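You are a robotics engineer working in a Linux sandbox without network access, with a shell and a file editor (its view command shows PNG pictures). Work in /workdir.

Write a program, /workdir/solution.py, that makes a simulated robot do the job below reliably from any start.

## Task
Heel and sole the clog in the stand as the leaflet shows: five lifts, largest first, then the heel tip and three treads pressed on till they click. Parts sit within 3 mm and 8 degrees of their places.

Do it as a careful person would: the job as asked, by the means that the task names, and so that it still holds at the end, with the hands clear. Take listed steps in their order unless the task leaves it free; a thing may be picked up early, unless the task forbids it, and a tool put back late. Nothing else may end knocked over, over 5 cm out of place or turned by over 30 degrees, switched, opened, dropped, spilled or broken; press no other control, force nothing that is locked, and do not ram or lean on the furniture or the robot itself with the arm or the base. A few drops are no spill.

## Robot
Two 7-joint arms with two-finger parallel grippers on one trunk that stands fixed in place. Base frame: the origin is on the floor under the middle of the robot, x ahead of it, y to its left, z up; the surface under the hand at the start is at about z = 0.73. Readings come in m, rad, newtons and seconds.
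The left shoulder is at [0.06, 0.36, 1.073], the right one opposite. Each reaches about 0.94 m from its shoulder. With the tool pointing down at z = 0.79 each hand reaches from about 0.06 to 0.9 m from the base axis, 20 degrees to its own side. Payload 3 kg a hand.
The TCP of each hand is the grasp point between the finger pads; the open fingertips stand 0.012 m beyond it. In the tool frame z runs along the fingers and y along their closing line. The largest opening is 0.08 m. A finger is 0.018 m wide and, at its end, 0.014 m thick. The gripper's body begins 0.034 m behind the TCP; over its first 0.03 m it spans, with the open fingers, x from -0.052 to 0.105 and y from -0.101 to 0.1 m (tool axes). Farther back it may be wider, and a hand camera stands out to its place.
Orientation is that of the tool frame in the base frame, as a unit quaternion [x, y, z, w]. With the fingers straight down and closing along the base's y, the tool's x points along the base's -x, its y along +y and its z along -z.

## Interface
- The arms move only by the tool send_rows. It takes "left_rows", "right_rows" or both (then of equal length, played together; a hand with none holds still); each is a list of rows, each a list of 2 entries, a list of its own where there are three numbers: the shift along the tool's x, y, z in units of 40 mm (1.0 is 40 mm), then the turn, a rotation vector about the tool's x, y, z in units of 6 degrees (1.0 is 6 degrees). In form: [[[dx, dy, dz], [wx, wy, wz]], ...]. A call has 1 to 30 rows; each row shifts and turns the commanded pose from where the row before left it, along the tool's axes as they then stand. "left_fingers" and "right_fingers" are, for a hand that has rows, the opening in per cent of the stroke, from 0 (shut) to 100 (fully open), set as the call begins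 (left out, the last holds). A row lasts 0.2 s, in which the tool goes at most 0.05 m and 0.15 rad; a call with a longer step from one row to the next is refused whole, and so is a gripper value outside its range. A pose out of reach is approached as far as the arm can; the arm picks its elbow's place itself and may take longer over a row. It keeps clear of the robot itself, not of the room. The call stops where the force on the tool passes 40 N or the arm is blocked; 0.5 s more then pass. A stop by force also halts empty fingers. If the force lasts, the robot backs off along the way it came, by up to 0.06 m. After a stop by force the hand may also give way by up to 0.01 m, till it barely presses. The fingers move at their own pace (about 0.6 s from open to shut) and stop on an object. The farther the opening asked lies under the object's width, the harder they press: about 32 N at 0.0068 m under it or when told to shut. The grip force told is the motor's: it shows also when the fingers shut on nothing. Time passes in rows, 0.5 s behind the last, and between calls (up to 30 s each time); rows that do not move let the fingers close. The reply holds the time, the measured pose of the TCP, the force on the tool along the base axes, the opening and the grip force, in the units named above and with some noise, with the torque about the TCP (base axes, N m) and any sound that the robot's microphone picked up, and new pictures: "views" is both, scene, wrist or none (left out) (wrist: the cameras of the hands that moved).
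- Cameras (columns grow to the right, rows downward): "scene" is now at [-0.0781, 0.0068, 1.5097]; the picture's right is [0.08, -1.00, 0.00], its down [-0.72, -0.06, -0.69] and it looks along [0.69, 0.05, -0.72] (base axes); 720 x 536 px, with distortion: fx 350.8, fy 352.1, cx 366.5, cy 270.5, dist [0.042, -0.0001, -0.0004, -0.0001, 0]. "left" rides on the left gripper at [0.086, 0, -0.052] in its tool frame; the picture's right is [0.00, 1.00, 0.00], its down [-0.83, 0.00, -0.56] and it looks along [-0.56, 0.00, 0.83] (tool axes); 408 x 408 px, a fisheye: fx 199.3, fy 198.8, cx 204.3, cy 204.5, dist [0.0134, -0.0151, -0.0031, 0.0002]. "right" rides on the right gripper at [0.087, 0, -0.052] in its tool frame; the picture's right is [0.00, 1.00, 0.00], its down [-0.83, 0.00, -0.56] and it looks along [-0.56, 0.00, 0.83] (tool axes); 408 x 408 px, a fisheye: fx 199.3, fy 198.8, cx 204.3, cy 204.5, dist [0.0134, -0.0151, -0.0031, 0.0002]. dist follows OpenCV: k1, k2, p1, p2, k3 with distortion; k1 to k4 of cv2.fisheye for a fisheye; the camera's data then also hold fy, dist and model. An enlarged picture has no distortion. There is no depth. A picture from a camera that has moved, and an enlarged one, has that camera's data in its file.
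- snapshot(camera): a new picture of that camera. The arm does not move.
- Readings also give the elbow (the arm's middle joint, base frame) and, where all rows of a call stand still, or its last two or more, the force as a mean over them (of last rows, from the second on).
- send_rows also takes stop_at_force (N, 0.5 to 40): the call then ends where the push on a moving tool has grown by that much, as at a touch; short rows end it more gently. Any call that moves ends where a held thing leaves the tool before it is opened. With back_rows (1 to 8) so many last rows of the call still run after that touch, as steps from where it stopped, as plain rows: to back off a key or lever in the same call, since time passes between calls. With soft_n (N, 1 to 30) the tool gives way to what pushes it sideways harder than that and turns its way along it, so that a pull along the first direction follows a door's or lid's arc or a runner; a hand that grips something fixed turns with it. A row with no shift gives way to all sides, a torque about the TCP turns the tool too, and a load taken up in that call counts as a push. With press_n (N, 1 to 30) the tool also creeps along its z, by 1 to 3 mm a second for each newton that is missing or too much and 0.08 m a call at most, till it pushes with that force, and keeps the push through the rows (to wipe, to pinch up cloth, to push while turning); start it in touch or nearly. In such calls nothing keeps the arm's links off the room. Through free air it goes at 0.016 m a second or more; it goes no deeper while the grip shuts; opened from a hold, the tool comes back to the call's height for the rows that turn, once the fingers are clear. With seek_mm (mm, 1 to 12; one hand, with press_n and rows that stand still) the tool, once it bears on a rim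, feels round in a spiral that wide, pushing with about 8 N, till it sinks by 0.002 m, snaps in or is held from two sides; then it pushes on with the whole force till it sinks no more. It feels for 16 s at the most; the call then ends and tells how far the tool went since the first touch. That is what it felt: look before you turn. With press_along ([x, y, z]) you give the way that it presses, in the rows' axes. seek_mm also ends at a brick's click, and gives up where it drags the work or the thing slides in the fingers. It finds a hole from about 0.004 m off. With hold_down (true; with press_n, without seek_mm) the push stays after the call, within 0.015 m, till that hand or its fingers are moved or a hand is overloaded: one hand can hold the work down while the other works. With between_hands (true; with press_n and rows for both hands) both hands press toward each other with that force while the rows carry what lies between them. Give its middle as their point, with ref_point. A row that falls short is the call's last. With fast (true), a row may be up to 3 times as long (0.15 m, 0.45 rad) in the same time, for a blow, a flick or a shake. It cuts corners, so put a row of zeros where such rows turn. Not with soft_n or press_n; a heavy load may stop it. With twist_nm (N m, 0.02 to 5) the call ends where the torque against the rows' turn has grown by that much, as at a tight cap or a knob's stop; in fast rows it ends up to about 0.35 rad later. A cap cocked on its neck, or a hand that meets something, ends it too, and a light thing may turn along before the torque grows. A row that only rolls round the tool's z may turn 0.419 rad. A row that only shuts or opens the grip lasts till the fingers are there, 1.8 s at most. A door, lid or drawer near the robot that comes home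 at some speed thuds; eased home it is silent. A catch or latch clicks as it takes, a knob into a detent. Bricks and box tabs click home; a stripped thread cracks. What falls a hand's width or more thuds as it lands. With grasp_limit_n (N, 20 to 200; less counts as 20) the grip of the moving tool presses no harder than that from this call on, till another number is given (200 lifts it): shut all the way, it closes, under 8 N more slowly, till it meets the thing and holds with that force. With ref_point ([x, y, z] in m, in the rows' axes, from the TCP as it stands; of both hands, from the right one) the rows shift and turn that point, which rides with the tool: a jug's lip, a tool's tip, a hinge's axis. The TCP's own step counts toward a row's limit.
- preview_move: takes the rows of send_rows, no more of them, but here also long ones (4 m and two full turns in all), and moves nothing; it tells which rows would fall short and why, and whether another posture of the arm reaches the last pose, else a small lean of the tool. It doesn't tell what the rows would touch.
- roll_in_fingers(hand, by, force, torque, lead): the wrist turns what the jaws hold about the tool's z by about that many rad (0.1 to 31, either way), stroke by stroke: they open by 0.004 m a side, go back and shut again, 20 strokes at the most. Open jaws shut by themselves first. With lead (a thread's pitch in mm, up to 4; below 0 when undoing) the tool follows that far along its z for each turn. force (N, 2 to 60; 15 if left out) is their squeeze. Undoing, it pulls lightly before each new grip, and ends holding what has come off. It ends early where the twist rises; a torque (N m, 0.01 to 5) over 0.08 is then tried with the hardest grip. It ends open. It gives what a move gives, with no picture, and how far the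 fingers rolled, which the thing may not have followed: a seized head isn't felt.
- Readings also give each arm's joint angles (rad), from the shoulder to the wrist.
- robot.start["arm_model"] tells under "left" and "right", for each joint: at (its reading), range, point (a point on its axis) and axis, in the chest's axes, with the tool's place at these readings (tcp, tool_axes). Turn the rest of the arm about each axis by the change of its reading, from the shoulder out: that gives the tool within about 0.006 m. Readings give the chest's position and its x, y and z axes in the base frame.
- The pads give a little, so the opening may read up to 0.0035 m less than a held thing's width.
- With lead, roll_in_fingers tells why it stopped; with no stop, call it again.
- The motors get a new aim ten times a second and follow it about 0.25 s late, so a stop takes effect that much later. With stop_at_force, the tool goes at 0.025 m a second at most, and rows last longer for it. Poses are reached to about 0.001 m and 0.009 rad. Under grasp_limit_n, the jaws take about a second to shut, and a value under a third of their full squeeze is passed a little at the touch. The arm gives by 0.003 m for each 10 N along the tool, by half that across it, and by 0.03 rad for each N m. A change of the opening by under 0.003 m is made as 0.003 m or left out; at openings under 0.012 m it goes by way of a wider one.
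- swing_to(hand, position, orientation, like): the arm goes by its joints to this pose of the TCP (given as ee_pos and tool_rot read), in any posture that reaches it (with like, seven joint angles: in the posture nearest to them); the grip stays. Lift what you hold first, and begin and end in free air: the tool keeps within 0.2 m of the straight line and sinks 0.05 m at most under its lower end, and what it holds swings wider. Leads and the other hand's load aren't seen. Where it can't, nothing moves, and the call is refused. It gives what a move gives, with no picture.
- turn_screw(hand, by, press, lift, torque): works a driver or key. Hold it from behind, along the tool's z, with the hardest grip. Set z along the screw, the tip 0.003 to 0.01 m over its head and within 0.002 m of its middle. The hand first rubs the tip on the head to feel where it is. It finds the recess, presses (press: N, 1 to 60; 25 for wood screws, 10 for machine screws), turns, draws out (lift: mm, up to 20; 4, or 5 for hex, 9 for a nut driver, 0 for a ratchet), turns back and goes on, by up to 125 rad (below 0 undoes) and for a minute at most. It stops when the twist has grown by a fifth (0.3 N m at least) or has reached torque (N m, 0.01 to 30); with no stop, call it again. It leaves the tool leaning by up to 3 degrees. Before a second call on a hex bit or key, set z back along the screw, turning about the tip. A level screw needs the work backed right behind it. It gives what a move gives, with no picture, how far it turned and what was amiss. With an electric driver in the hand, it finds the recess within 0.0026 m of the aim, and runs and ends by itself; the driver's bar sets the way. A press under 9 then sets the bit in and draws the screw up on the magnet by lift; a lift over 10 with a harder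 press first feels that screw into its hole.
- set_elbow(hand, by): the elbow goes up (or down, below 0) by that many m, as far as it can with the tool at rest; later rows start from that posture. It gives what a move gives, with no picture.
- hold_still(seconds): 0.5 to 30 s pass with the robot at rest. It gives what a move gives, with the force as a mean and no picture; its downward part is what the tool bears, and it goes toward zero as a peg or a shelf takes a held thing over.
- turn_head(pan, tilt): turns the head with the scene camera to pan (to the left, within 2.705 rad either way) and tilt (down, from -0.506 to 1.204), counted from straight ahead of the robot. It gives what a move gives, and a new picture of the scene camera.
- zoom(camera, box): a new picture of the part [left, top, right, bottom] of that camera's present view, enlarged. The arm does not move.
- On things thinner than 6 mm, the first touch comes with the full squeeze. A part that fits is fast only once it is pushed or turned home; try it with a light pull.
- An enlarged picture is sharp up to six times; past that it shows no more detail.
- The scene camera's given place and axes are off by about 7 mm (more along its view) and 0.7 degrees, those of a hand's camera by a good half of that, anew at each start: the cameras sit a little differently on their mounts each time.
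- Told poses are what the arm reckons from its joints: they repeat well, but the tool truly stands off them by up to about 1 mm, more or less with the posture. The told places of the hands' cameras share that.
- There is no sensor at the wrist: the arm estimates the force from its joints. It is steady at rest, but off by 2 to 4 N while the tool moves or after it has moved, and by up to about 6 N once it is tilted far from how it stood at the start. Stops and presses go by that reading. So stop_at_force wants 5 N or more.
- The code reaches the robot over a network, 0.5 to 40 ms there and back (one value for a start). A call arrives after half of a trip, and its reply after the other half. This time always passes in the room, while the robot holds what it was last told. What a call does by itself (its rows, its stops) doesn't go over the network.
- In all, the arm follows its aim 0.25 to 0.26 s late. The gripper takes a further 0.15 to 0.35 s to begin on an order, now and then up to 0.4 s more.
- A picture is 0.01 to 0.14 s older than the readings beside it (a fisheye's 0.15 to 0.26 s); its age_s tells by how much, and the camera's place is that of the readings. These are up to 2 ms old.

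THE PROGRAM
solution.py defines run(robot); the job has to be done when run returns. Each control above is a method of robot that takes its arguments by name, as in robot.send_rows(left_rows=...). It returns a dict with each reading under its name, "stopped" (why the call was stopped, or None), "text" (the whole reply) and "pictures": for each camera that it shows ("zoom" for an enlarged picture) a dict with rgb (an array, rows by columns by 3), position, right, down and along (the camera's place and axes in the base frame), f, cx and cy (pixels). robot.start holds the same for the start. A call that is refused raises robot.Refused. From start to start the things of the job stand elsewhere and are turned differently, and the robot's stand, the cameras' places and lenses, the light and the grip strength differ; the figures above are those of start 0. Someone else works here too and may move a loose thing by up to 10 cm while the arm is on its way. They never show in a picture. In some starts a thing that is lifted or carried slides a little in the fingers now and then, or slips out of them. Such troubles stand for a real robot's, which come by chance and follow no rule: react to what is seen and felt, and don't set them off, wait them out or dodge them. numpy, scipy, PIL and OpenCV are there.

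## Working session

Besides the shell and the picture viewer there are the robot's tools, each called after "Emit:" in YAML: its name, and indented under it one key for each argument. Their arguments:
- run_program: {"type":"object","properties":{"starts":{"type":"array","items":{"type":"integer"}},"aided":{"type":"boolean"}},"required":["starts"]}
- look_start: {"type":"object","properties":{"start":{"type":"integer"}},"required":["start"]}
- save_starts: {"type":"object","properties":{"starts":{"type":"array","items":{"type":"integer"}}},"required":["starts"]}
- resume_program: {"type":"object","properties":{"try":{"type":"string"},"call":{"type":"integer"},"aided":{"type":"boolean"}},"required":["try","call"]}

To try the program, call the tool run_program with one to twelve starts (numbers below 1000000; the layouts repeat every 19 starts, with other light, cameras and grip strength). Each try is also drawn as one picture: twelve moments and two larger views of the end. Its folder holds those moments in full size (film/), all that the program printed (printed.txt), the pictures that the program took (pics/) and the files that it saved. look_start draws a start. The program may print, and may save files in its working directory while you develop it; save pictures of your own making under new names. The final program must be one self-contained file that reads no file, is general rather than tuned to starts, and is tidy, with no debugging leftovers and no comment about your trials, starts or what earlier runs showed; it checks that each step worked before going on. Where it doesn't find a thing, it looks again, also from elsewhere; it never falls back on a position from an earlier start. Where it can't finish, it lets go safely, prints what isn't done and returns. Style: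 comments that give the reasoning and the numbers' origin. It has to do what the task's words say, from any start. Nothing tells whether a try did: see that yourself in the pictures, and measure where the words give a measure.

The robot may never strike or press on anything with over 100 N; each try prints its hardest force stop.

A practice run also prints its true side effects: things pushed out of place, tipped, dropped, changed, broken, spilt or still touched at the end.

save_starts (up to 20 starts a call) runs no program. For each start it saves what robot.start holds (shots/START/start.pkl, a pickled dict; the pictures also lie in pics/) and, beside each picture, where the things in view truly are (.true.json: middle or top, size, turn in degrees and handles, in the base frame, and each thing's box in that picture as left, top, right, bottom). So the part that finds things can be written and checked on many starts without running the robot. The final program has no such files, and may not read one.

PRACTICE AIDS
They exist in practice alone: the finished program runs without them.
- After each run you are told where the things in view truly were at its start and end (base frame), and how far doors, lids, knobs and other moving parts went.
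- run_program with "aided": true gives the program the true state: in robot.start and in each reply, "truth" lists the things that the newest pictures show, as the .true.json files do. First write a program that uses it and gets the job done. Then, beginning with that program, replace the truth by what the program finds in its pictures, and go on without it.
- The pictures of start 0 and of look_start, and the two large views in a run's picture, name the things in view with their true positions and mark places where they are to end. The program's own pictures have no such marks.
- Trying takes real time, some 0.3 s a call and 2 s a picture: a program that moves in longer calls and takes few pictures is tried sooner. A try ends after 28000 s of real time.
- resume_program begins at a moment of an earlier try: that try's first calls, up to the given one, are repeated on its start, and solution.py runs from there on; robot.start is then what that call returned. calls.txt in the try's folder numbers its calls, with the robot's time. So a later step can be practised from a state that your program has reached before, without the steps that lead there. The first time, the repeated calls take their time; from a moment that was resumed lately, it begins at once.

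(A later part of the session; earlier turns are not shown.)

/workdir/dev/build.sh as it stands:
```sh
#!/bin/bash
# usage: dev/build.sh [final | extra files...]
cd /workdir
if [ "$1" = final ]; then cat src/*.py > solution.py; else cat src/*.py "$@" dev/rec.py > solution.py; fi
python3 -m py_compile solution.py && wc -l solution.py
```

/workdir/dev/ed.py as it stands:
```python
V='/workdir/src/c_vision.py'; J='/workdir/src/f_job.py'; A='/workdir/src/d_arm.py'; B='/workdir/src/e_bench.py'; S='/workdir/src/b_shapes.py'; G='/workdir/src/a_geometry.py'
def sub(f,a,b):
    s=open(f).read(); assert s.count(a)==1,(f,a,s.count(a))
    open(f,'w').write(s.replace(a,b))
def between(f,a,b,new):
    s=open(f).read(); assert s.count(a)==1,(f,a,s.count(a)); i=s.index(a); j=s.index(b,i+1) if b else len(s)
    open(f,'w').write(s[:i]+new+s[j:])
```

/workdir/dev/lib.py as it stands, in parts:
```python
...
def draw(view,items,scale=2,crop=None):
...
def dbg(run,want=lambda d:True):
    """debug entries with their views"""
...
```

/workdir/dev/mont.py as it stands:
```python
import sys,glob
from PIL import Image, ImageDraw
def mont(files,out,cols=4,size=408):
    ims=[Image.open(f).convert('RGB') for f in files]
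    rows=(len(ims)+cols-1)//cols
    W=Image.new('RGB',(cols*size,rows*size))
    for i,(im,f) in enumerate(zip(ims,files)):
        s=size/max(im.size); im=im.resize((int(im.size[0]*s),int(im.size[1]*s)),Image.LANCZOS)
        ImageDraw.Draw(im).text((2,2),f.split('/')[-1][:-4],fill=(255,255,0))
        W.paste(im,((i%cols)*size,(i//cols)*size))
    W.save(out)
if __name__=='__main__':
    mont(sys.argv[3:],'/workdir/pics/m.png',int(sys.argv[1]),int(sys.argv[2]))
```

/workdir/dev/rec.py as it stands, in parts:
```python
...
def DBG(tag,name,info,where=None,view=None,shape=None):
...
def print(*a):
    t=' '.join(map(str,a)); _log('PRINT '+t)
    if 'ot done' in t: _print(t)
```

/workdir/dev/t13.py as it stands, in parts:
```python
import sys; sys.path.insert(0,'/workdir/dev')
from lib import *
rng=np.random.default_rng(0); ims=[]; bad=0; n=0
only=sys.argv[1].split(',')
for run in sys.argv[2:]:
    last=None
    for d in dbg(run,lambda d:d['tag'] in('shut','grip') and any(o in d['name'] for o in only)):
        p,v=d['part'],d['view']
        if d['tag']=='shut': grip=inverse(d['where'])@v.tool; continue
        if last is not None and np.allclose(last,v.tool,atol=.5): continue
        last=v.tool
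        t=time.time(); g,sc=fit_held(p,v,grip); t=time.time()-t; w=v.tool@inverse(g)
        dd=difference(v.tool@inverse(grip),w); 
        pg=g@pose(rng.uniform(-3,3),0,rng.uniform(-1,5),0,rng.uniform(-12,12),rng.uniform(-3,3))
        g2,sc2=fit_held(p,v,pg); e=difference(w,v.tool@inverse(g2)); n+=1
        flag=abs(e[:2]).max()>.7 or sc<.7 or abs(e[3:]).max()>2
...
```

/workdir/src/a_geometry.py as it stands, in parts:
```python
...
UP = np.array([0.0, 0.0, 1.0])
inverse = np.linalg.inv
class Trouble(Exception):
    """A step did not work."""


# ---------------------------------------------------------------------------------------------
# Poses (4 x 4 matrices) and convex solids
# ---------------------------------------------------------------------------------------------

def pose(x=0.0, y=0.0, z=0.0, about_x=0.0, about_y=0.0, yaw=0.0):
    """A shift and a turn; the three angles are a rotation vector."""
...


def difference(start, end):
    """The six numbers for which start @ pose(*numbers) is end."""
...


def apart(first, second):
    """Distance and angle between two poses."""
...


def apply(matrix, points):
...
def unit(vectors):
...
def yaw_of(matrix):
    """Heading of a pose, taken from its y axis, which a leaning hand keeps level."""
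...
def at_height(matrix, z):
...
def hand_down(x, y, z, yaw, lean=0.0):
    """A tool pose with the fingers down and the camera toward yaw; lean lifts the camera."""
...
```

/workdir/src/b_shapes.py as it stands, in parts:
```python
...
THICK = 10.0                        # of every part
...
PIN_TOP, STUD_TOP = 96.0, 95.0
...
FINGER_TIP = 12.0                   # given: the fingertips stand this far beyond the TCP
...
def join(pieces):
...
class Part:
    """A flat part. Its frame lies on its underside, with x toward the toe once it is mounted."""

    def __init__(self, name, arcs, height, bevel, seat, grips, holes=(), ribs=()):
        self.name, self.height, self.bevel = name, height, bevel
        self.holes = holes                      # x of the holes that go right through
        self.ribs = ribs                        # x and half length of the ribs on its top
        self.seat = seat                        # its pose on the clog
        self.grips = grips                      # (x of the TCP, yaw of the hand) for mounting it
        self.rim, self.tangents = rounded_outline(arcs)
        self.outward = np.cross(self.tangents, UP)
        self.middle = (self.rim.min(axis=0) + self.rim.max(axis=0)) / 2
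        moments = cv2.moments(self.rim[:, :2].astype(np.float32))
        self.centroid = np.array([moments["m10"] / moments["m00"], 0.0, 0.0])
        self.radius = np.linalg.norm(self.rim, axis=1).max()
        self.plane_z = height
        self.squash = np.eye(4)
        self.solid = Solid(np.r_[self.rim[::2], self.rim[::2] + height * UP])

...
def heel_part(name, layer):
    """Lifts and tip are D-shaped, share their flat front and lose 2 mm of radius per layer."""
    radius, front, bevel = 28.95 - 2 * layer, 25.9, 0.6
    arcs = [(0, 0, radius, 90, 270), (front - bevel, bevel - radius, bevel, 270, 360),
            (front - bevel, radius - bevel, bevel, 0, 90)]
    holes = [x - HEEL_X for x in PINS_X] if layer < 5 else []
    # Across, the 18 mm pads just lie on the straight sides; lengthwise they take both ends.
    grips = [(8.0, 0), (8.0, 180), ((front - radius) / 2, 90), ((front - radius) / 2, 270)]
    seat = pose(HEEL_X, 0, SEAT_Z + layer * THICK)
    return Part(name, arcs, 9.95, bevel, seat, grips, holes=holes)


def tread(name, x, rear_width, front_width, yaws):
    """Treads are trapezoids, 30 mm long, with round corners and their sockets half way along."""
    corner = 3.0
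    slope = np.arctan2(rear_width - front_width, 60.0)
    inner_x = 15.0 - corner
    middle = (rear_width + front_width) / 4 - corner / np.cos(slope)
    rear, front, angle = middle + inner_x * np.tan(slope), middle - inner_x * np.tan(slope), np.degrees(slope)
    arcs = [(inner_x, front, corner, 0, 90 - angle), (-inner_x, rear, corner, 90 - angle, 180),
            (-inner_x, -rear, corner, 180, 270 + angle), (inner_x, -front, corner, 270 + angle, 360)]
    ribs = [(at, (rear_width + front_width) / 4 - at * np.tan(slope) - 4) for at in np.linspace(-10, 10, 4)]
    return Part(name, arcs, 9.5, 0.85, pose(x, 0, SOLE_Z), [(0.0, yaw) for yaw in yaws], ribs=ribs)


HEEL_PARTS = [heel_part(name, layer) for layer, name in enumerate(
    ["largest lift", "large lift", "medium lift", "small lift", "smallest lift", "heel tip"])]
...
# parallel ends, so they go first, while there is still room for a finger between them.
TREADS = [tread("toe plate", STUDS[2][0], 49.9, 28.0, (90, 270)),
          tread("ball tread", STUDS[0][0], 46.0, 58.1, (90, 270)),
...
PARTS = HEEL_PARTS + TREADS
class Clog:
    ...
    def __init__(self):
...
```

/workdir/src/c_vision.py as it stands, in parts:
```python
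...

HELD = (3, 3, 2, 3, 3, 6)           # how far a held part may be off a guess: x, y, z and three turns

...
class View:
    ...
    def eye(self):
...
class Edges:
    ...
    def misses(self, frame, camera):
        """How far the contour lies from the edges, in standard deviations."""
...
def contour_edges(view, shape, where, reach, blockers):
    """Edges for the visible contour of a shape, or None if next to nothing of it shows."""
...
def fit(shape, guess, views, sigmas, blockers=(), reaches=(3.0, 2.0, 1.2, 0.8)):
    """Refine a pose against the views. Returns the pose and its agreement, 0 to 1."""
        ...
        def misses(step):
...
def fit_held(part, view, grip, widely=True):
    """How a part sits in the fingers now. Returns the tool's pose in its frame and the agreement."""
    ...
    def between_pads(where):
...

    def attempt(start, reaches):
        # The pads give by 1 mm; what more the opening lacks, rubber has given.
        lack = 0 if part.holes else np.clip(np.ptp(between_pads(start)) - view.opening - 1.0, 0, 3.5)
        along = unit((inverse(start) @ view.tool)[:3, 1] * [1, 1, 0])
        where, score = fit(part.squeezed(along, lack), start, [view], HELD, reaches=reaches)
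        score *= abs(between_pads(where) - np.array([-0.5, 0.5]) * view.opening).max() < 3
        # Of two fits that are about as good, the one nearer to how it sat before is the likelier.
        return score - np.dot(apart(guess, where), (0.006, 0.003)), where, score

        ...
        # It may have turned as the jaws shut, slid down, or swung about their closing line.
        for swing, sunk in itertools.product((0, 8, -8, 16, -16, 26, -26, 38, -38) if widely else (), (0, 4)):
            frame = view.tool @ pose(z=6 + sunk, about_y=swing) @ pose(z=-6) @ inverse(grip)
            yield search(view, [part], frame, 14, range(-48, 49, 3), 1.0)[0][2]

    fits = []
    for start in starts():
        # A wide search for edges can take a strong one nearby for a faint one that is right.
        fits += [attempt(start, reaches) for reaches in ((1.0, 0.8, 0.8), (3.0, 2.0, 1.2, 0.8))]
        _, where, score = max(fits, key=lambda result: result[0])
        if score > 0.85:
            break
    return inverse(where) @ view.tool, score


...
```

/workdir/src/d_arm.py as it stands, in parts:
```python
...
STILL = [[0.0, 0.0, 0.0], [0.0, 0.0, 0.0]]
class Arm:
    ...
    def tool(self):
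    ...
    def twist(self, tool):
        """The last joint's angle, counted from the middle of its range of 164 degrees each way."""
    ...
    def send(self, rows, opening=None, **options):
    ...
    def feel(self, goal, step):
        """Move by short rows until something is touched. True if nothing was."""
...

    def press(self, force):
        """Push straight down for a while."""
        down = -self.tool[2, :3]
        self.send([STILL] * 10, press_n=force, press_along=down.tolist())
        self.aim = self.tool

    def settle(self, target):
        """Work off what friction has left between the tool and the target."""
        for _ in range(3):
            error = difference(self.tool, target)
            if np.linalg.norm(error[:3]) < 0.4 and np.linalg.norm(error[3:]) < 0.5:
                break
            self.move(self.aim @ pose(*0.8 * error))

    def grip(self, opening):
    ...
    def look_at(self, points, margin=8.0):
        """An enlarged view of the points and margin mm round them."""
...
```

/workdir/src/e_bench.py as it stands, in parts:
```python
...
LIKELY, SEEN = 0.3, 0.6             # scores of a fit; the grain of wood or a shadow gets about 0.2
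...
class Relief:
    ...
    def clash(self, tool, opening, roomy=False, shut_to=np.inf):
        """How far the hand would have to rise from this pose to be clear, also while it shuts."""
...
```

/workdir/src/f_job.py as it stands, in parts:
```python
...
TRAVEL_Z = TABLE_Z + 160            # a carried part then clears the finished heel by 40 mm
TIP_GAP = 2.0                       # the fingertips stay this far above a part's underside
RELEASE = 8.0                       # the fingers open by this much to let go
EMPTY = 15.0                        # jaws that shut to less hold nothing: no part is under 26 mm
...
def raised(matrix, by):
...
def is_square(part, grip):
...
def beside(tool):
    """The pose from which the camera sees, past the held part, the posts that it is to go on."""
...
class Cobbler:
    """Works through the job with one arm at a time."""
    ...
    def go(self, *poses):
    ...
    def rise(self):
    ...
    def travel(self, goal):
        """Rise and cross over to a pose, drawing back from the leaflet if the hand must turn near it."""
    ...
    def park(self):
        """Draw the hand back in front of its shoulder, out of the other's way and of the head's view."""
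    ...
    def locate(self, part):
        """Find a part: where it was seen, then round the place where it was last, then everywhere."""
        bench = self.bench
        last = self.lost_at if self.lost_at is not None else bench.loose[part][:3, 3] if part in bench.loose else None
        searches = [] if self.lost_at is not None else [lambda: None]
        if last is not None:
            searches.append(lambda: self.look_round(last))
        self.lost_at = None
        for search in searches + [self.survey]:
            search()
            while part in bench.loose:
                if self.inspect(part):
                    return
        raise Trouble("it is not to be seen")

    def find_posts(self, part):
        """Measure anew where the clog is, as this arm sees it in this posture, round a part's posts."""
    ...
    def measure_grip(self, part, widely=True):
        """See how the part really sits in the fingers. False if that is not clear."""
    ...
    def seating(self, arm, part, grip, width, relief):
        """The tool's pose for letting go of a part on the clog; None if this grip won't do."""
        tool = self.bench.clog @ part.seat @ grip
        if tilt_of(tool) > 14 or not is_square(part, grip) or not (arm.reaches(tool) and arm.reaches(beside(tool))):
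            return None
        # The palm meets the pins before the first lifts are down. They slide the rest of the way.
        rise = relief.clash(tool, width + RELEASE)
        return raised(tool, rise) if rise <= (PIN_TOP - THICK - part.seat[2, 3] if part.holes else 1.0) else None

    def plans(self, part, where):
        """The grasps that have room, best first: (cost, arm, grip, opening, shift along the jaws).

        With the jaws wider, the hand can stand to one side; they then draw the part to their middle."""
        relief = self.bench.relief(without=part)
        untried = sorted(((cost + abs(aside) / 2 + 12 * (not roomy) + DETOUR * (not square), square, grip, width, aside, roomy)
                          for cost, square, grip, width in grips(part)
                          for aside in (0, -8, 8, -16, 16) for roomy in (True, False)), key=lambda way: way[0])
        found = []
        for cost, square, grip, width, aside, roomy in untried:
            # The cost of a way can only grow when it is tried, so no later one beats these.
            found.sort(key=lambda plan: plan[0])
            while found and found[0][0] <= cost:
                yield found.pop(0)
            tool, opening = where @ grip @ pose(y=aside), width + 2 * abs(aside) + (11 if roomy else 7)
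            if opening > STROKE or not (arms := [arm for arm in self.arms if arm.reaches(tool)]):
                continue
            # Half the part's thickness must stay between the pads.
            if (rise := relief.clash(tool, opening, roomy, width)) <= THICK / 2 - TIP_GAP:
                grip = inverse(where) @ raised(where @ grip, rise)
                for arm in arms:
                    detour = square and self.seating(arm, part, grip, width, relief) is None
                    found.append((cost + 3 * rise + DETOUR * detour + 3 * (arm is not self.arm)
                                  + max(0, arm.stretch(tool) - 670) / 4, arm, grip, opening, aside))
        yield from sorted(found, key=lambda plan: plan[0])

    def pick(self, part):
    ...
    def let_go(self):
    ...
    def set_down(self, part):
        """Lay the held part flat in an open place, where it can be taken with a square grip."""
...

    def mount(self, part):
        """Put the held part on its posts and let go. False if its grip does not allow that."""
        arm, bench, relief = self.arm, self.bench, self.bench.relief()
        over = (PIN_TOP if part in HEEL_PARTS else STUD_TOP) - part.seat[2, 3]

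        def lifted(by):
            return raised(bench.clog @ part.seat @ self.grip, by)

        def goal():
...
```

```bash
cd /workdir && cat > dev/t17.py <<'EOF'
import sys; sys.path.insert(0,'/workdir/dev')
from lib import *
import collections
res=collections.defaultdict(list)
def squeezed(p,v,start):
    rim = apply(inverse(v.tool) @ start, p.rim + p.height / 2 * UP); sides = rim[abs(rim[:, 0]) < 9, 1]
    lack = 0 if p.holes else np.clip(np.ptp(sides) - v.opening - 1.0, 0, 3.5)
    return p.squeezed(unit((inverse(start) @ v.tool)[:3, 1] * [1, 1, 0]),lack),np.ptp(sides)-v.opening
for run in sys.argv[1:]:
    k=0
    for d in dbg(run,lambda d:d['tag'] in('shut','grip')):
        p,v=d['part'],d['view']
        if d['tag']=='shut': grip=inverse(d['where'])@v.tool; k=0
        else: k+=1
        if not is_square(p,grip) or k not in (0,2,3): continue
        w0=w=v.tool@inverse(grip); q,lack=squeezed(p,v,w)
        for i in range(6): w,sc=fit(q,w,[v],(5,5,5,5,5,5),reaches=(1.0,.8))
        e=(inverse(v.tool)@w)[:3,3]-(inverse(v.tool)@w0)[:3,3]
        if sc>.7 and abs(e[0]*.57+e[2]*.82)<.9: res[(p.name if not p.holes else 'lift',round(yaw_of(grip)/90)%(4 if p in HEEL_PARTS else 2),k)].append((round(e[0],1),round(lack,1)))
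for key in sorted(res):
    a=np.array(res[key]); print(key,len(a),'x err mean %.2f sd %.2f'%(a[:,0].mean(),a[:,0].std()),'lack %.1f'%a[:,1].mean(), a[:8,0])
EOF
python3 dev/t17.py 017_start0 017_start1 017_start2 017_start3 016_start{0,1,2,3,4,5}
```

```text
('ball tread', 1, 0) 4 x err mean -0.38 sd 0.38 lack 2.0 [-0.6 -0.8 -0.3  0.2]
('ball tread', 1, 2) 3 x err mean -0.80 sd 0.24 lack 1.9 [-0.8 -1.1 -0.5]
('ball tread', 1, 3) 3 x err mean -0.20 sd 0.22 lack 0.8 [-0.3 -0.4  0.1]
('front tread', 0, 0) 4 x err mean 0.02 sd 0.33 lack 3.1 [-0.4  0.1 -0.1  0.5]
('front tread', 0, 2) 3 x err mean 0.30 sd 0.37 lack 3.3 [-0.2  0.4  0.7]
('front tread', 0, 3) 4 x err mean 0.38 sd 0.30 lack 0.9 [-0.   0.5  0.2  0.8]
('heel tip', 0, 0) 5 x err mean 0.22 sd 0.42 lack 2.4 [ 0.2  1.  -0.1 -0.2  0.2]
('heel tip', 0, 2) 3 x err mean -0.27 sd 0.12 lack 2.4 [-0.1 -0.3 -0.4]
('heel tip', 0, 3) 3 x err mean 0.07 sd 0.12 lack 0.9 [ 0.2  0.1 -0.1]
('heel tip', 1, 0) 3 x err mean -0.07 sd 0.42 lack 2.6 [-0.2 -0.5  0.5]
('heel tip', 1, 2) 3 x err mean 0.00 sd 0.45 lack 2.6 [ 0.1 -0.6  0.5]
('heel tip', 1, 3) 3 x err mean 0.63 sd 0.29 lack 0.8 [0.6 0.3 1. ]
('heel tip', 2, 0) 4 x err mean -0.15 sd 0.45 lack 2.3 [-0.3 -0.3 -0.6  0.6]
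('heel tip', 2, 2) 4 x err mean -0.15 sd 0.32 lack 2.3 [-0.3 -0.4 -0.3  0.4]
('heel tip', 2, 3) 4 x err mean 0.40 sd 0.35 lack 0.8 [0.2 0.2 0.2 1. ]
('lift', 0, 0) 6 x err mean 0.27 sd 0.22 lack 0.8 [0.1 0.3 0.  0.2 0.3 0.7]
('lift', 0, 2) 2 x err mean -0.10 sd 0.00 lack 0.7 [-0.1 -0.1]
('lift', 0, 3) 2 x err mean -0.15 sd 0.05 lack 0.7 [-0.1 -0.2]
('lift', 1, 0) 17 x err mean 0.10 sd 0.36 lack 0.6 [ 0.4 -0.1  0.4  0.1 -0.7 -0.2  0.3  0.3]
('lift', 1, 2) 12 x err mean -0.01 sd 0.73 lack 0.6 [ 0.4 -0.   0.4 -0.7 -2.2  0.2  0.3  0. ]
('lift', 1, 3) 12 x err mean 0.02 sd 0.72 lack 0.6 [ 0.4  0.   0.4 -0.7 -2.1  0.2  0.3  0. ]
('lift', 2, 0) 32 x err mean 0.22 sd 0.24 lack 0.9 [0.7 0.4 0.  0.2 0.2 0.1 0.  0.4]
('lift', 2, 2) 29 x err mean 0.18 sd 0.30 lack 0.9 [ 0.7  0.4  0.2  0.1 -0.  -0.   0.5  0.3]
('lift', 2, 3) 29 x err mean 0.20 sd 0.30 lack 0.9 [ 0.7  0.4  0.2  0.3 -0.  -0.   0.5  0.3]
('lift', 3, 0) 5 x err mean 0.10 sd 0.18 lack 0.6 [ 0.2  0.   0.4 -0.  -0.1]
('lift', 3, 2) 5 x err mean 0.10 sd 0.17 lack 0.6 [ 0.1  0.1  0.4 -0.1  0. ]
('lift', 3, 3) 5 x err mean -0.00 sd 0.17 lack 0.6 [ 0.  -0.2  0.3 -0.1 -0. ]
('toe plate', 1, 0) 9 x err mean 0.13 sd 0.21 lack 0.5 [-0.2  0.4  0.   0.5  0.2 -0.   0.1 -0. ]
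('toe plate', 1, 2) 7 x err mean 0.06 sd 0.20 lack 0.5 [-0.3  0.1  0.1  0.3 -0.1  0.3  0. ]
('toe plate', 1, 3) 7 x err mean -0.04 sd 0.15 lack 0.5 [-0.3 -0.  -0.  -0.  -0.2  0.2  0. ]
```

```bash
cd /workdir && python3 - <<'EOF'
import sys; sys.path.insert(0,'/workdir/dev')
from ed import *
sub(V,'''        where, score = fit(part.squeezed(along, lack), start, [view], HELD, reaches=reaches)
''','''        shape = part.squeezed(along, lack)
        where, score = fit(shape, start, [view], HELD, reaches=reaches)
        # Only its size in the picture tells how far off it is. That is good to 0.4 mm, but so
        # weak that the guess would outweigh it.
        for _ in range(3):
            where, score = fit(shape, where, [view], HELD, reaches=(0.8,))
''')
sub(V,"The pads give by 1 mm;","The pads give by 0.8 mm;")
sub(V,"view.opening - 1.0, 0, 3.5)","view.opening - 0.8, 0, 3.5)")
sub(V,"HELD = (3, 3, 2, 3, 3, 6) ","HELD = (3, 3, 3, 3, 3, 6) ")
EOF
python3 dev/t13.py tread,toe,tip 017_start{0,1,2,3} 016_start{0,1,2,3,4,5} | grep -E "<<<|^[0-9]"; grep -E "heel tip" runs/017_start2/log.txt | grep -v "inspect .*lift" | cut -c1-150; python3 dev/mont.py 4 400 runs/017_start2/d2[0-6]*_{shut,grip}.jpg
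```

```text
t0 228 heel  [-0.1  0.4  0.4  0.5  0.2  0.6] 0.98 0.0s | pert [-1.3  0.1  1.1 -0.3  1.1 -0.5] 0.99 <<<
t0 230 heel  [-0.2 -0.   0.2 -0.1  0.2  0. ] 1.00 0.0s | pert [-2.4  0.1  2.   0.2  2.  -0.1] 0.98 <<<
t0 279 toe p [ 0.2 -0.2  0.2 -0.4  0.1 -0.2] 0.98 0.0s | pert [-0.   0.7  0.5  0.4  0.2 -0. ] 0.97 <<<
t0 310 ball  [-0.1 -0.4 -0.3 -0.2  0.1  0.2] 0.91 0.0s | pert [-0.   1.6  1.2  1.   0.4 -0.3] 0.90 <<<
t1 284 heel  [-0.3 -2.4  1.7 -1.9  0.8 -4.8] 0.90 0.0s | pert [ 0.2  2.2 -2.1  2.4 -0.5  0.4] 0.94 <<<
t1 359 ball  [-0.1 -0.4  0.  -0.4 -0.1  0. ] 0.89 0.0s | pert [ 0.   0.9  0.6  0.6 -0.2  0. ] 0.92 <<<
t1 361 ball  [-0.1 -0.2 -0.2 -0.3  0.  -0.2] 0.92 0.0s | pert [ 0.1  0.9  1.3 -1.  -0.6  0.2] 0.83 <<<
t2 215 heel  [ -9.7  10.1   0.4  -0.7  -0.5 -27.9] 0.99 0.1s | pert [ 1.6 -0.1  0.8 -0.5 -0.7  0.2] 0.98 <<<
t2 235 heel  [ 0.3 -0.5  0.7  0.1 -0.2 -0.2] 0.94 0.0s | pert [ 1.2 -0.   0.7  0.4 -0.8 -0.3] 0.92 <<<
t2 261 heel  [ 0.8 -0.1  1.2  3.8  1.   0.5] 0.97 0.0s | pert [ 1.9  0.   1.3 -0.5 -1.4  0.2] 0.94 <<<
t2 337 ball  [ 1.  -0.1  0.3  0.4 -1.4 -0.5] 0.93 0.0s | pert [ 0.1  2.1  1.6  1.5 -0.4  0.4] 0.92 <<<
t2 339 ball  [-0.1  0.   0.1  0.1  0.5 -0. ] 0.90 0.0s | pert [ 0.   1.9  1.4  1.2  0.2 -0.2] 0.96 <<<
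t3 257 toe p [-0.   0.2 -0.1  0.2 -0.1 -0.3] 0.93 0.0s | pert [-0.  -1.2  0.8 -0.9  0.4  0.2] 0.93 <<<
t3 282 ball  [-0.6  0.3 -2.6 -1.3 -0.1  0.1] 0.78 0.8s | pert [-0.1  1.1  0.2  2.1  0.4 -0.4] 0.96 <<<
t3 284 ball  [-0.1  0.2 -0.6  1.2  0.3 -0.3] 0.93 0.0s | pert [ 0.1  1.5  1.1  1.  -0.4  0.3] 0.86 <<<
t3 287 ball  [ 0.  -0.3 -0.2  0.  -0.2  0.1] 0.92 0.0s | pert [ 0.   0.8  0.6  0.5 -0.  -0. ] 0.91 <<<
t0 194 heel  [-0.2 -0.1  0.5 -0.3 -0.2  0.1] 0.98 0.0s | pert [-0.7  0.   0.6 -0.   0.6 -0.1] 0.95 <<<
t0 196 heel  [ 0.1 -0.  -0.1 -0.1 -0.   0.1] 0.98 0.0s | pert [-1.   0.1  0.9 -0.3  0.9 -0.4] 0.97 <<<
t0 244 toe p [ 0.1  0.1  0.1 -0.7  0.4 -0. ] 0.95 0.0s | pert [-0.   0.9  0.7  0.6  0.2 -0. ] 0.95 <<<
t0 247 toe p [ 0.1 -0.1 -0.3  0.5 -0.   0.1] 0.84 0.7s | pert [-0.   1.2  1.   1.2  0.2 -0.2] 0.89 <<<
t1 309 heel  [-0.   0.5  0.3  0.5 -0.   0. ] 0.95 0.0s | pert [ 0.2  1.5  1.1  1.3 -0.4  0.8] 0.92 <<<
t2 299 heel  [-0.1  0.  -0.1  0.   0.1 -0.1] 0.96 0.0s | pert [ 1.  -0.   0.6 -0.2 -0.7  0. ] 0.95 <<<
t2 327 toe p [-0.3 -0.  -0.3  0.2  0.1 -0.2] 0.90 0.0s | pert [-0.   1.3  1.   1.1  0.3 -0.1] 0.92 <<<
t3 320 heel  [ 0.   0.2  0.1  0.1 -0.1  0.3] 0.97 0.0s | pert [-0.1  1.5  0.8  0.9 -0.5  0.6] 0.96 <<<
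t3 350 toe p [-0.   0.   0.3 -0.  -0.1  0.2] 0.78 0.7s | pert [-0.1 -2.   1.3 -1.5  0.5  0.4] 0.79 <<<
t3 352 toe p [ 0.1  0.1 -0.   0.  -0.3 -0.2] 0.95 0.0s | pert [-0.1 -2.3  1.5 -1.6  0.6  0.5] 0.94 <<<
t3 355 toe p [-0.   0.1 -0.1  0.   0.3 -0. ] 0.95 0.0s | pert [-0.4  2.2  1.1 -7.8  2.8  0.3] 0.70 <<<
t3 370 toe p [ 0.  -0.1  0.1  0.  -0.3 -0. ] 0.97 0.0s | pert [-0.1 -1.6  1.1 -1.3  0.4  0.3] 0.97 <<<
t3 379 toe p [-0.   0.1 -0.1 -0.   0.3 -0. ] 0.95 0.0s | pert [-0.1 -0.7  0.5 -0.4  0.2  0.1] 0.95 <<<
t4 225 heel  [-0.1  0.   0.1  0.  -0.  -0. ] 0.95 0.0s | pert [-0.8  0.   0.6 -0.1  0.6 -0.2] 0.94 <<<
t5 238 heel  [-0.2 -0.   0.1 -0.   0.1  0. ] 0.95 0.0s | pert [-2.7 -0.1  2.1  0.2  2.   0.2] 0.93 <<<
t5 270 toe p [ 0.  -1.3 -0.9 -0.9  0.  -0. ] 0.85 0.0s | pert [ 0.3  0.9  0.5  0.9 -1.3  0.8] 0.77 <<<
32 97
[193] inspect heel tip {'heel tip': 1.0, 'ball tread': 0.25}
PRINT heel tip: there is no room for the hand round it
[203] inspect heel tip {'heel tip': 1.0, 'toe plate': 0.44, 'ball tread': 0.36, 'front tread': 0.35}
[204] plan heel tip ('right', 'cost', 69, 'yaw', -35, 'tilt', 0, 72, 8, ([10.9, -0.8, 14. ]))
[208] last heel tip (([-0.22, -0.79, -0.37,  0.12, -0.08, -0.23]), 0.98)
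[212] shut heel tip 36.5
[215] grip heel tip (([-10.19,  10.36,   0.13,  -0.57,  -0.19, -27.92]), (0.98), 36.5)
[215] setdown heel tip (([ 450.  , -130.  ,  730.36]), 0, 0.0)
[223] inspect heel tip {'heel tip': 1.0, 'toe plate': 0.38, 'front tread': 0.25}
[224] plan heel tip ('right', 'cost', 0, 'yaw', 0, 'tilt', 0, 49, 0, ([ 8.,  0., 14.]))
[228] last heel tip (([-0.9 , -0.47, -0.22, -0.1 ,  0.05, -0.03]), 0.97)
[232] shut heel tip 35.5
[235] grip heel tip (([-0.28, -0.46,  0.34,  0.13,  0.2 , -0.2 ]), (0.94), 35.5)
[237] grip heel tip (([-0.14, -0.  , -0.09,  0.07,  0.06,  0.05]), (0.96), 35.5)
[238] posts heel tip (([-0.65, -0.56, -0.33, -0.  , -0.03, -0.07]), 0.83)
[240] grip heel tip (([ 0.6 , -0.02,  0.39,  0.04, -0.51, -0.06]), (0.94), 37.0)
[240] setdown heel tip (([ 450.  , -110.  ,  730.36]), 0, (0.7875164507229329))
[249] inspect heel tip {'heel tip': 1.0}
[250] plan heel tip ('right', 'cost', 0, 'yaw', 0, 'tilt', 0, 49, 0, ([ 8., -0., 14.]))
[254] last heel tip (([-0.37,  0.23,  0.15, -0.1 ,  0.16, -0.05]), 0.97)
[258] shut heel tip 35.7
[261] grip heel tip (([ 0.38, -0.14,  0.94,  3.82,  1.27,  0.46]), (0.98), 35.7)
[261] setdown heel tip (([ 450.  , -110.  ,  730.36]), 0, (3.099510238446669))
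[269] inspect heel tip {'heel tip': 1.0}
[270] plan heel tip ('right', 'cost', 0, 'yaw', 0, 'tilt', 0, 49, 0, ([ 8.,  0., 14.]))
[274] last heel tip (([-0.58,  0.22,  0.13, -0.09,  0.12, -0.07]), 0.97)
[278] shut heel tip 35.5
[281] grip heel tip (([-0.34, -0.87,  0.13, -0.54,  0.19,  0.  ]), (0.97), 35.5)
[283] grip heel tip (([-0.15, -0.01, -0.09, -0.03,  0.12,  0.07]), (0.96), 35.5)
[284] posts heel tip (([-0.03, -0.04, -0.26, -0.  , -0.02, -0.04]), 0.83)
[286] grip heel tip (([ 0.55, -0.  ,  0.36, -0.  , -0.45, -0.03]), (0.96), 37.0)
[288] touch heel tip (([-0.36, -0.61, -1.31, -0.03,  0.02,  0.22]), False)
[290] down heel tip (([-0.57, -1.2 , -0.11,  0.13, -0.14,  0.22]), True, [-8.3, -3.2, 29.8])
[294] seat heel tip (([-0.26,  1.11,  0.98, -0.05,  0.59, -0.43]), [0.93, 0.93, 0.76])
```

```bash
cd /workdir && cat > dev/t18.py <<'EOF'
import sys; sys.path.insert(0,'/workdir/dev')
from lib import *
ims=[]
for run,n in (('017_start0',230),('016_start5',238),('017_start2',337),('016_start3',352)):
    d=dbg(run,lambda d:d['n']==n)[0]; p,v=d['part'],d['view']
    g,sc=fit_held(p,v,inverse(d['where'])@v.tool); w=v.tool@inverse(g)
    rim = apply(inverse(v.tool) @ w, p.rim + p.height / 2 * UP); sides = rim[abs(rim[:, 0]) < 9, 1]
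    q=p.squeezed(unit((inverse(w) @ v.tool)[:3, 1] * [1, 1, 0]),np.clip(np.ptp(sides) - v.opening - .8, 0, 3.5))
    e=contour_edges(v,q,w,.8,()); m=lambda s:e.misses(w@pose(*s),v.camera)
    Jm=np.array([(m(s)-m(np.zeros(6)))/.01 for s in .01*np.eye(6)]).T
    H=Jm.T@(Jm*e.weights[:,None]/3); ev,vec=np.linalg.eigh(H); print(p.name,len(e.weights),1/np.sqrt(ev[:2]),vec[:,0],vec[:,1])
    im=draw(v,[(apply(w,e.points[e.weights>.5]),(255,0,255)),(apply(w,e.points[e.weights<=.5]),(0,255,255))],2); ims.append(im[150:650])
cv2.imwrite('/workdir/pics/m.png',np.vstack([np.hstack(ims[:2]),np.hstack(ims[2:])]))
EOF
python3 dev/t18.py
```

```text
heel tip 70 [0.5  0.43] [ 0.32 -0.06 -0.29 -0.48 -0.33 -0.68] [ 0.44 -0.03 -0.41  0.31 -0.58  0.45]
heel tip 68 [0.71 0.43] [ 0.06 -0.04 -0.05 -0.45 -0.04 -0.89] [ 0.59  0.02 -0.5   0.06 -0.63  0.06]
ball tread 119 [0.35 0.24] [-0.13 -0.07 -0.04 -0.04  0.98 -0.11] [ 0.01 -0.71 -0.47 -0.51 -0.09 -0.04]
toe plate 105 [0.35 0.28] [ 0.13  0.23 -0.14  0.17 -0.87 -0.36] [ 0.06 -0.66  0.39 -0.52 -0.36  0.07]
```

View /workdir/pics/m.png

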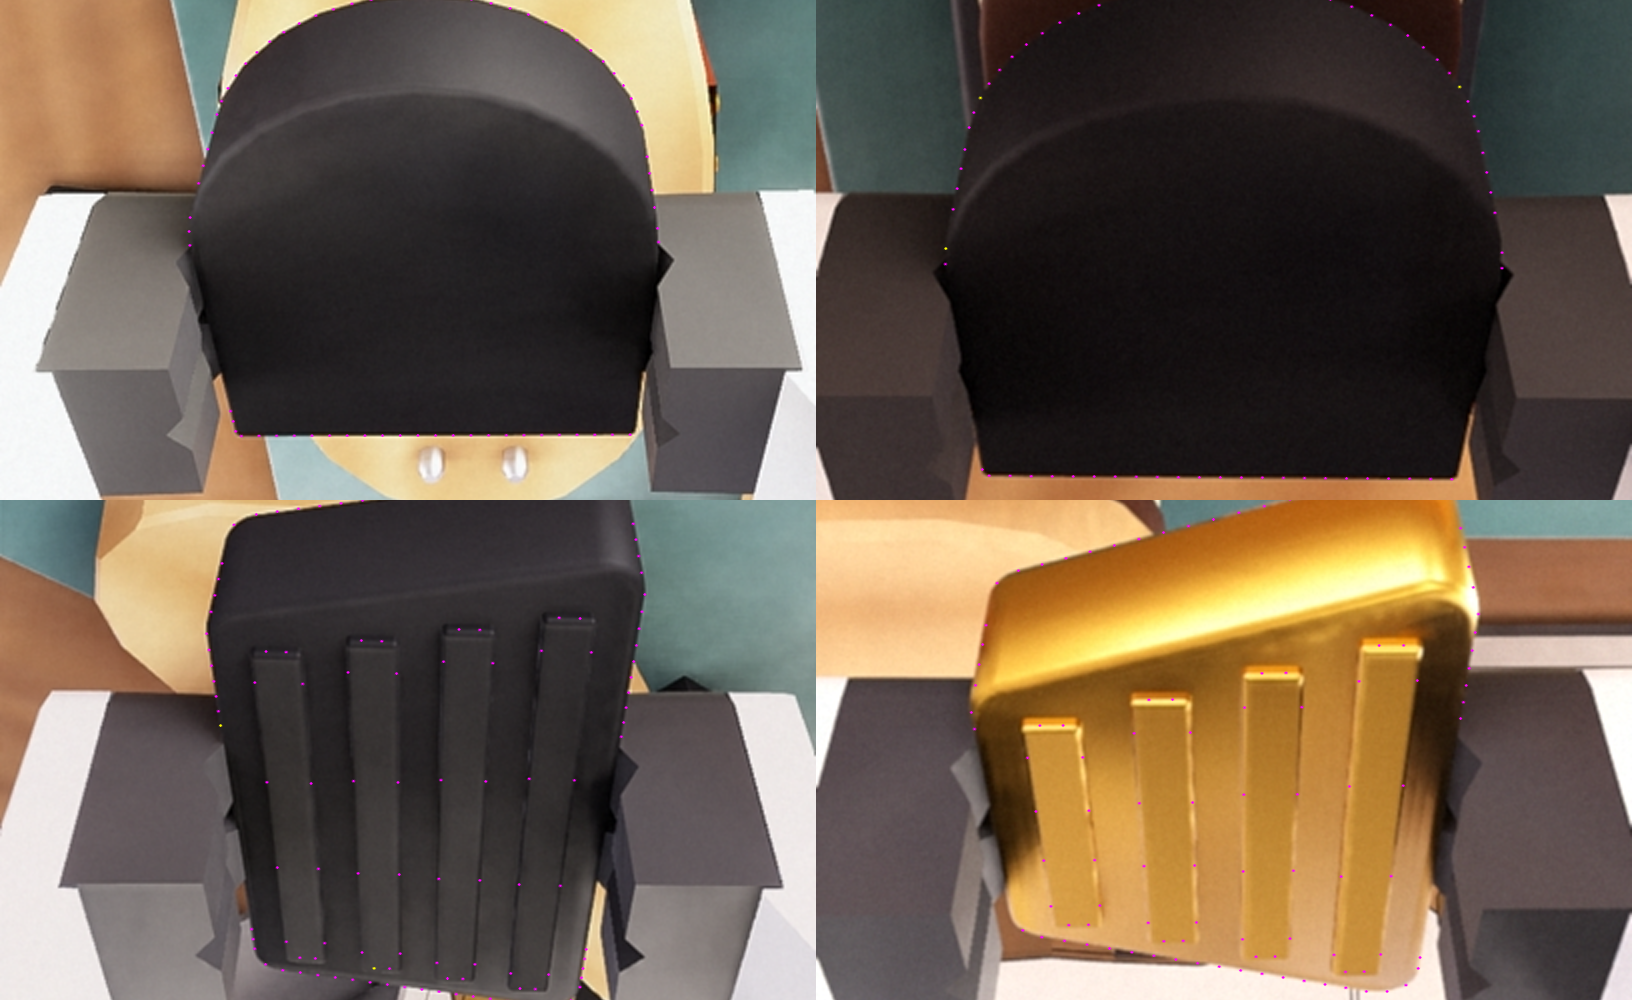

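```bash
cd /workdir && python3 - <<'EOF'
import sys; sys.path.insert(0,'/workdir/dev')
from ed import *
between(V,"    def attempt(start, reaches):","        score *= abs(between_pads",'''    def attempt(where, reaches):
        # Only its size in the picture tells how far off it is, so the squeeze must be right.
        for stage in (reaches, (1.2, 0.8), (0.8, 0.8)):
            # The pads give by 0.8 mm; what more the opening lacks, rubber has given.
            lack = np.clip(np.ptp(between_pads(where)) - view.opening - 0.8, 0, 3.5 * part.soft)
            along = unit((inverse(where) @ view.tool)[:3, 1] * [1, 1, 0])
            where, score = fit(part.squeezed(along, lack), where, [view], HELD, reaches=stage)
''')
sub(V,"((1.0, 0.8, 0.8), (3.0, 2.0, 1.2, 0.8))]","((1.0, 0.8), (3.0, 2.0, 1.2))]")
sub(S,"def __init__(self, name, arcs, height, bevel, seat, grips, holes=(), ribs=()):\n        self.name, self.height, self.bevel = name, height, bevel\n","def __init__(self, name, arcs, height, bevel, seat, grips, soft, holes=(), ribs=()):\n        self.name, self.height, self.bevel, self.soft = name, height, bevel, soft\n")
sub(S,"return Part(name, arcs, 9.95, bevel, seat, grips, holes=holes)","return Part(name, arcs, 9.95, bevel, seat, grips, soft=not holes, holes=holes)")
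sub(S,"def tread(name, x, rear_width, front_width, yaws):","def tread(name, x, rear_width, front_width, yaws, soft=True):")
sub(S,"[(0.0, yaw) for yaw in yaws], ribs=ribs)","[(0.0, yaw) for yaw in yaws], soft, ribs=ribs)")
sub(S,"49.9, 28.0, (90, 270)),","49.9, 28.0, (90, 270), soft=False),")
EOF
python3 dev/t13.py tread,toe,tip,lift 017_start{0,1,2,3} 016_start{0,1,2,3,4,5} | grep -E "<<<|^[0-9]"
```

```text
t2 215 heel  [ -9.2   9.7   0.8  -0.9  -0.7 -27.9] 0.99 0.1s | pert [ 1.3 -0.3  0.7  0.5 -0.8 -0.5] 0.95 <<<
t2 310 toe p [ 0.2 -0.5 -3.  -4.7  0.4  1.1] 0.81 0.7s | pert [-0.1  0.6 -0.7  3.8  0.6 -0.6] 0.89 <<<
t3 260 toe p [-0.1  0.2 -0.2  0.1  0.6  0. ] 0.94 0.0s | pert [ 0.1  0.1  0.7  2.1  0.2 -0.3] 0.72 <<<
3 258
```

```bash
cd /workdir && python3 - <<'EOF'
import sys; sys.path.insert(0,'/workdir/dev')
from ed import *
sub(J,"TIP_GAP = 2.0  ","TIP_GAP = 2.5  ")
sub(J,"if part.holes else 1.0) else None","if part.holes else 2.5) else None")
sub(J,"""            # Half the part's thickness must stay between the pads.
            if (rise := relief.clash(tool, opening, roomy, width)) <= THICK / 2 - TIP_GAP:""","""            # About half the part's thickness must stay between the pads.
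            if (rise := relief.clash(tool, opening, roomy, width)) <= 3.0:""")
between(J,"    def mount(self, part):",None,'''    def mount(self, part, seek):
        """Put the held part on its posts and let go. False if its grip does not allow that."""
        arm, bench, relief = self.arm, self.bench, self.bench.relief()
        over = (PIN_TOP if part in HEEL_PARTS else STUD_TOP) - part.seat[2, 3]

        def lifted(by):
            return raised(bench.clog @ part.seat @ self.grip, by)

        def goal():
            return self.seating(arm, part, self.grip, arm.opening, relief)

        def on_top():
            # The posts' tapered ends go 3.5 mm or more into a socket before they bind.
            return arm.tool[2, 3] > lifted(over - 2.2)[2, 3] and not arm.clicked

        if goal() is None:
            return False
        self.travel(beside(lifted(0)))
        if not self.measure_grip(part):
            return False
        self.find_posts(part)
        if goal() is None:
            return False
        self.go(at_height(lifted(0), TRAVEL_Z), lifted(over + 8))
        if not self.measure_grip(part, widely=False):
            raise Trouble("it has shifted in the fingers")
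        if (end := goal()) is None:
            return False
        self.go(lifted(over + 2.5))
        arm.settle(lifted(over + 2.5))
        arm.clicked = False
        arm.feel(lifted(over - 6), 1.2)
        DBG('touch',part.name,(difference(lifted(0),arm.tool).round(2),over,arm.clicked))
        if on_top() and seek:
            arm.press(10, seek_mm=5)
            DBG('seek',part.name,(difference(lifted(0),arm.tool).round(2),arm.reading['text'][:300]))
        if on_top():
            raise Trouble("it sits on top of its posts")
        if part.holes:
            arm.feel(at_height(arm.aim, end[2, 3] + 0.5), 3.0)
        else:
            arm.press_till_click()
        DBG('down',part.name,(difference(lifted(0),arm.tool).round(2),arm.clicked,arm.reading[arm.side+'_ft_force']))
        if arm.opening < EMPTY:
            raise Trouble("it is not in the fingers")
        self.let_go()
        return True

    def seen_on_seat(self, part):
        """How far the part is off its place on the clog (six numbers); None if it is not there."""
        seat = self.bench.clog @ part.seat
        view = self.arm.look_at(apply(seat, part.solid.corners), 12)
        fits = [fit(part, raised(seat, z), [view], (1, 1, 2, 2, 2, 3), reaches=reaches)
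                for z in (0, 3, 6, 10, 15) for reaches in ((1.2, 0.8, 0.8), (3.0, 2.0, 1.2, 0.8))]
        where, score = max(fits, key=lambda result: result[1] - 0.01 * apart(seat, result[0])[0])
        DBG('seat',part.name,(difference(seat,where).round(2),round(score,2)),where,view,part)
        return difference(seat, where) if score > SEEN else None

    def press_home(self, part):
        """Press a part down with the fingertips; on a lift they stand either side of the pins."""
        arm = self.arm
        stances = [self.bench.clog @ part.seat @ hand_down(2 * (part in HEEL_PARTS), 0, THICK + FINGER_TIP, yaw) for yaw in (0, 180)]
        tool = min(stances, key=lambda stance: abs(arm.twist(stance)))
        arm.grip(14 if part.holes else 0)
        self.travel(at_height(tool, TRAVEL_Z))
        if arm.feel(raised(tool, 15), 4.0):
            arm.feel(raised(tool, -1), 1.5)
        if part.holes:
            arm.press(10)
        else:
            arm.press_till_click()
        DBG('pressed',part.name,(difference(tool,arm.tool).round(2),arm.clicked))
        self.rise()
        arm.grip(60)

    def secure(self, part):
        """Make sure that a part is home: by its click, or, for a lift, by where it lies."""
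        for pressed in (False, True):
            off = self.seen_on_seat(part)
            # The task allows 3 mm and 8 degrees; the picture is good to a third of that.
            lies_well = off is not None and np.linalg.norm(off[:3]) < 2.2 and np.linalg.norm(off[3:]) < 5
            if self.arm.clicked or lies_well and (part.holes or pressed):
                return
            if pressed or off is None or np.linalg.norm(off[:2]) > 3:
                self.lost_at = (self.bench.clog @ part.seat)[:3, 3]
                raise Trouble("it is not on its place")
            self.press_home(part)

    def recover(self):
        """After a mishap: keep what is still held, or else open the hand, and get clear."""
        if self.grip is not None:
            self.arm.grip(0)
            if self.arm.opening < EMPTY:
                self.grip, self.lost_at = None, self.arm.tool[:3, 3]
                DBG('LOST','',self.lost_at.round())
        if self.grip is None:
            self.arm.grip(max(self.arm.opening, 30))
        self.rise()

    def fit_on(self, part):
        """Fetch a part and put it on, in as many tries as it reasonably takes."""
        mishaps = 0
        for _ in range(12):
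            try:
                if self.grip is None:
                    self.pick(part)
                    mishaps = 0
                if mishaps < 3 and self.mount(part, seek=mishaps > 0):
                    self.secure(part)
                    self.bench.mounted.append(part)
                    return
                self.set_down(part)
            except NotFound:
                raise
            except Trouble as trouble:
                print(f"{part.name}: {trouble}; trying again")
                mishaps += 1
                self.recover()
        raise Trouble("it could not be put on")

    def work(self):
        for self.arm in self.arms:
            self.park()
        for part in PARTS:
            try:
                self.fit_on(part)
            except Trouble as trouble:
                print(f"{part.name}: {trouble}")
                if self.grip is not None:
                    self.set_down(part)
                break
        self.park()


def run(robot):
    cobbler = Cobbler(robot)
    try:
        cobbler.work()
    except (Trouble, robot.Refused) as trouble:
        print("Stopped:", trouble)
    left = ", ".join(part.name for part in cobbler.bench.unmounted)
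    print("Not done: " + left if left else "Done: all nine parts are on the clog.")
''')
sub(J,'raise Trouble("it is not to be seen")','raise NotFound("it is not to be seen")')
sub(G,'''    """A step did not work."""
''','''    """A step did not work."""


class NotFound(Trouble):
    """A thing did not turn up in any search, so there is no use in trying again."""
''')
between(A,"    def press(self, force):","    def settle",'''    def press(self, force, **options):
        """Push straight down for a while."""
        down = -self.tool[2, :3]
        self.send([STILL] * 10, press_n=force, press_along=down.tolist(), **options)
        self.aim = self.tool

    def press_till_click(self):
        # Push fits take up to 30 N.
        for force in (20, 30):
            if not self.clicked:
                self.press(force)

''')
EOF
dev/build.sh; python3 dev/t6.py | tail -5
```

```text
1662 solution.py
14 l180/0(2) l0/10(36) l180/0(2) l180/10(8) l180/0(7) l180/10-8(12) r55/0-8(57) r270/0(2) r325/0(45) 0.5s
15 l180/0(2) l90/0(4) l180/0(2) r0/0(3) l0/30(51) r0/10-8(25) r35/0+8(49) r90/0(0) r0/0(0) 0.4s
16 l90/0(4) l180/0(2) l90/0(4) l90/10(10) l0/20(42) r0/10+16(29) r90/0(0) r90/0(0) r0/0(3) 0.4s
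17 l270/0(6) l180/0(2) l180/10(8) l125/0(45) l180/0(2) l185/0(62) l175/10(62) l90/0(0) l215/0(45) 1.0s
18 l180/0(2) l270/0(6) l180/0(2) r270/10(15) l90/20-8(58) r135/0+8(52) r90/0(0) r90/0(0) r0/0(1) 0.5s
```

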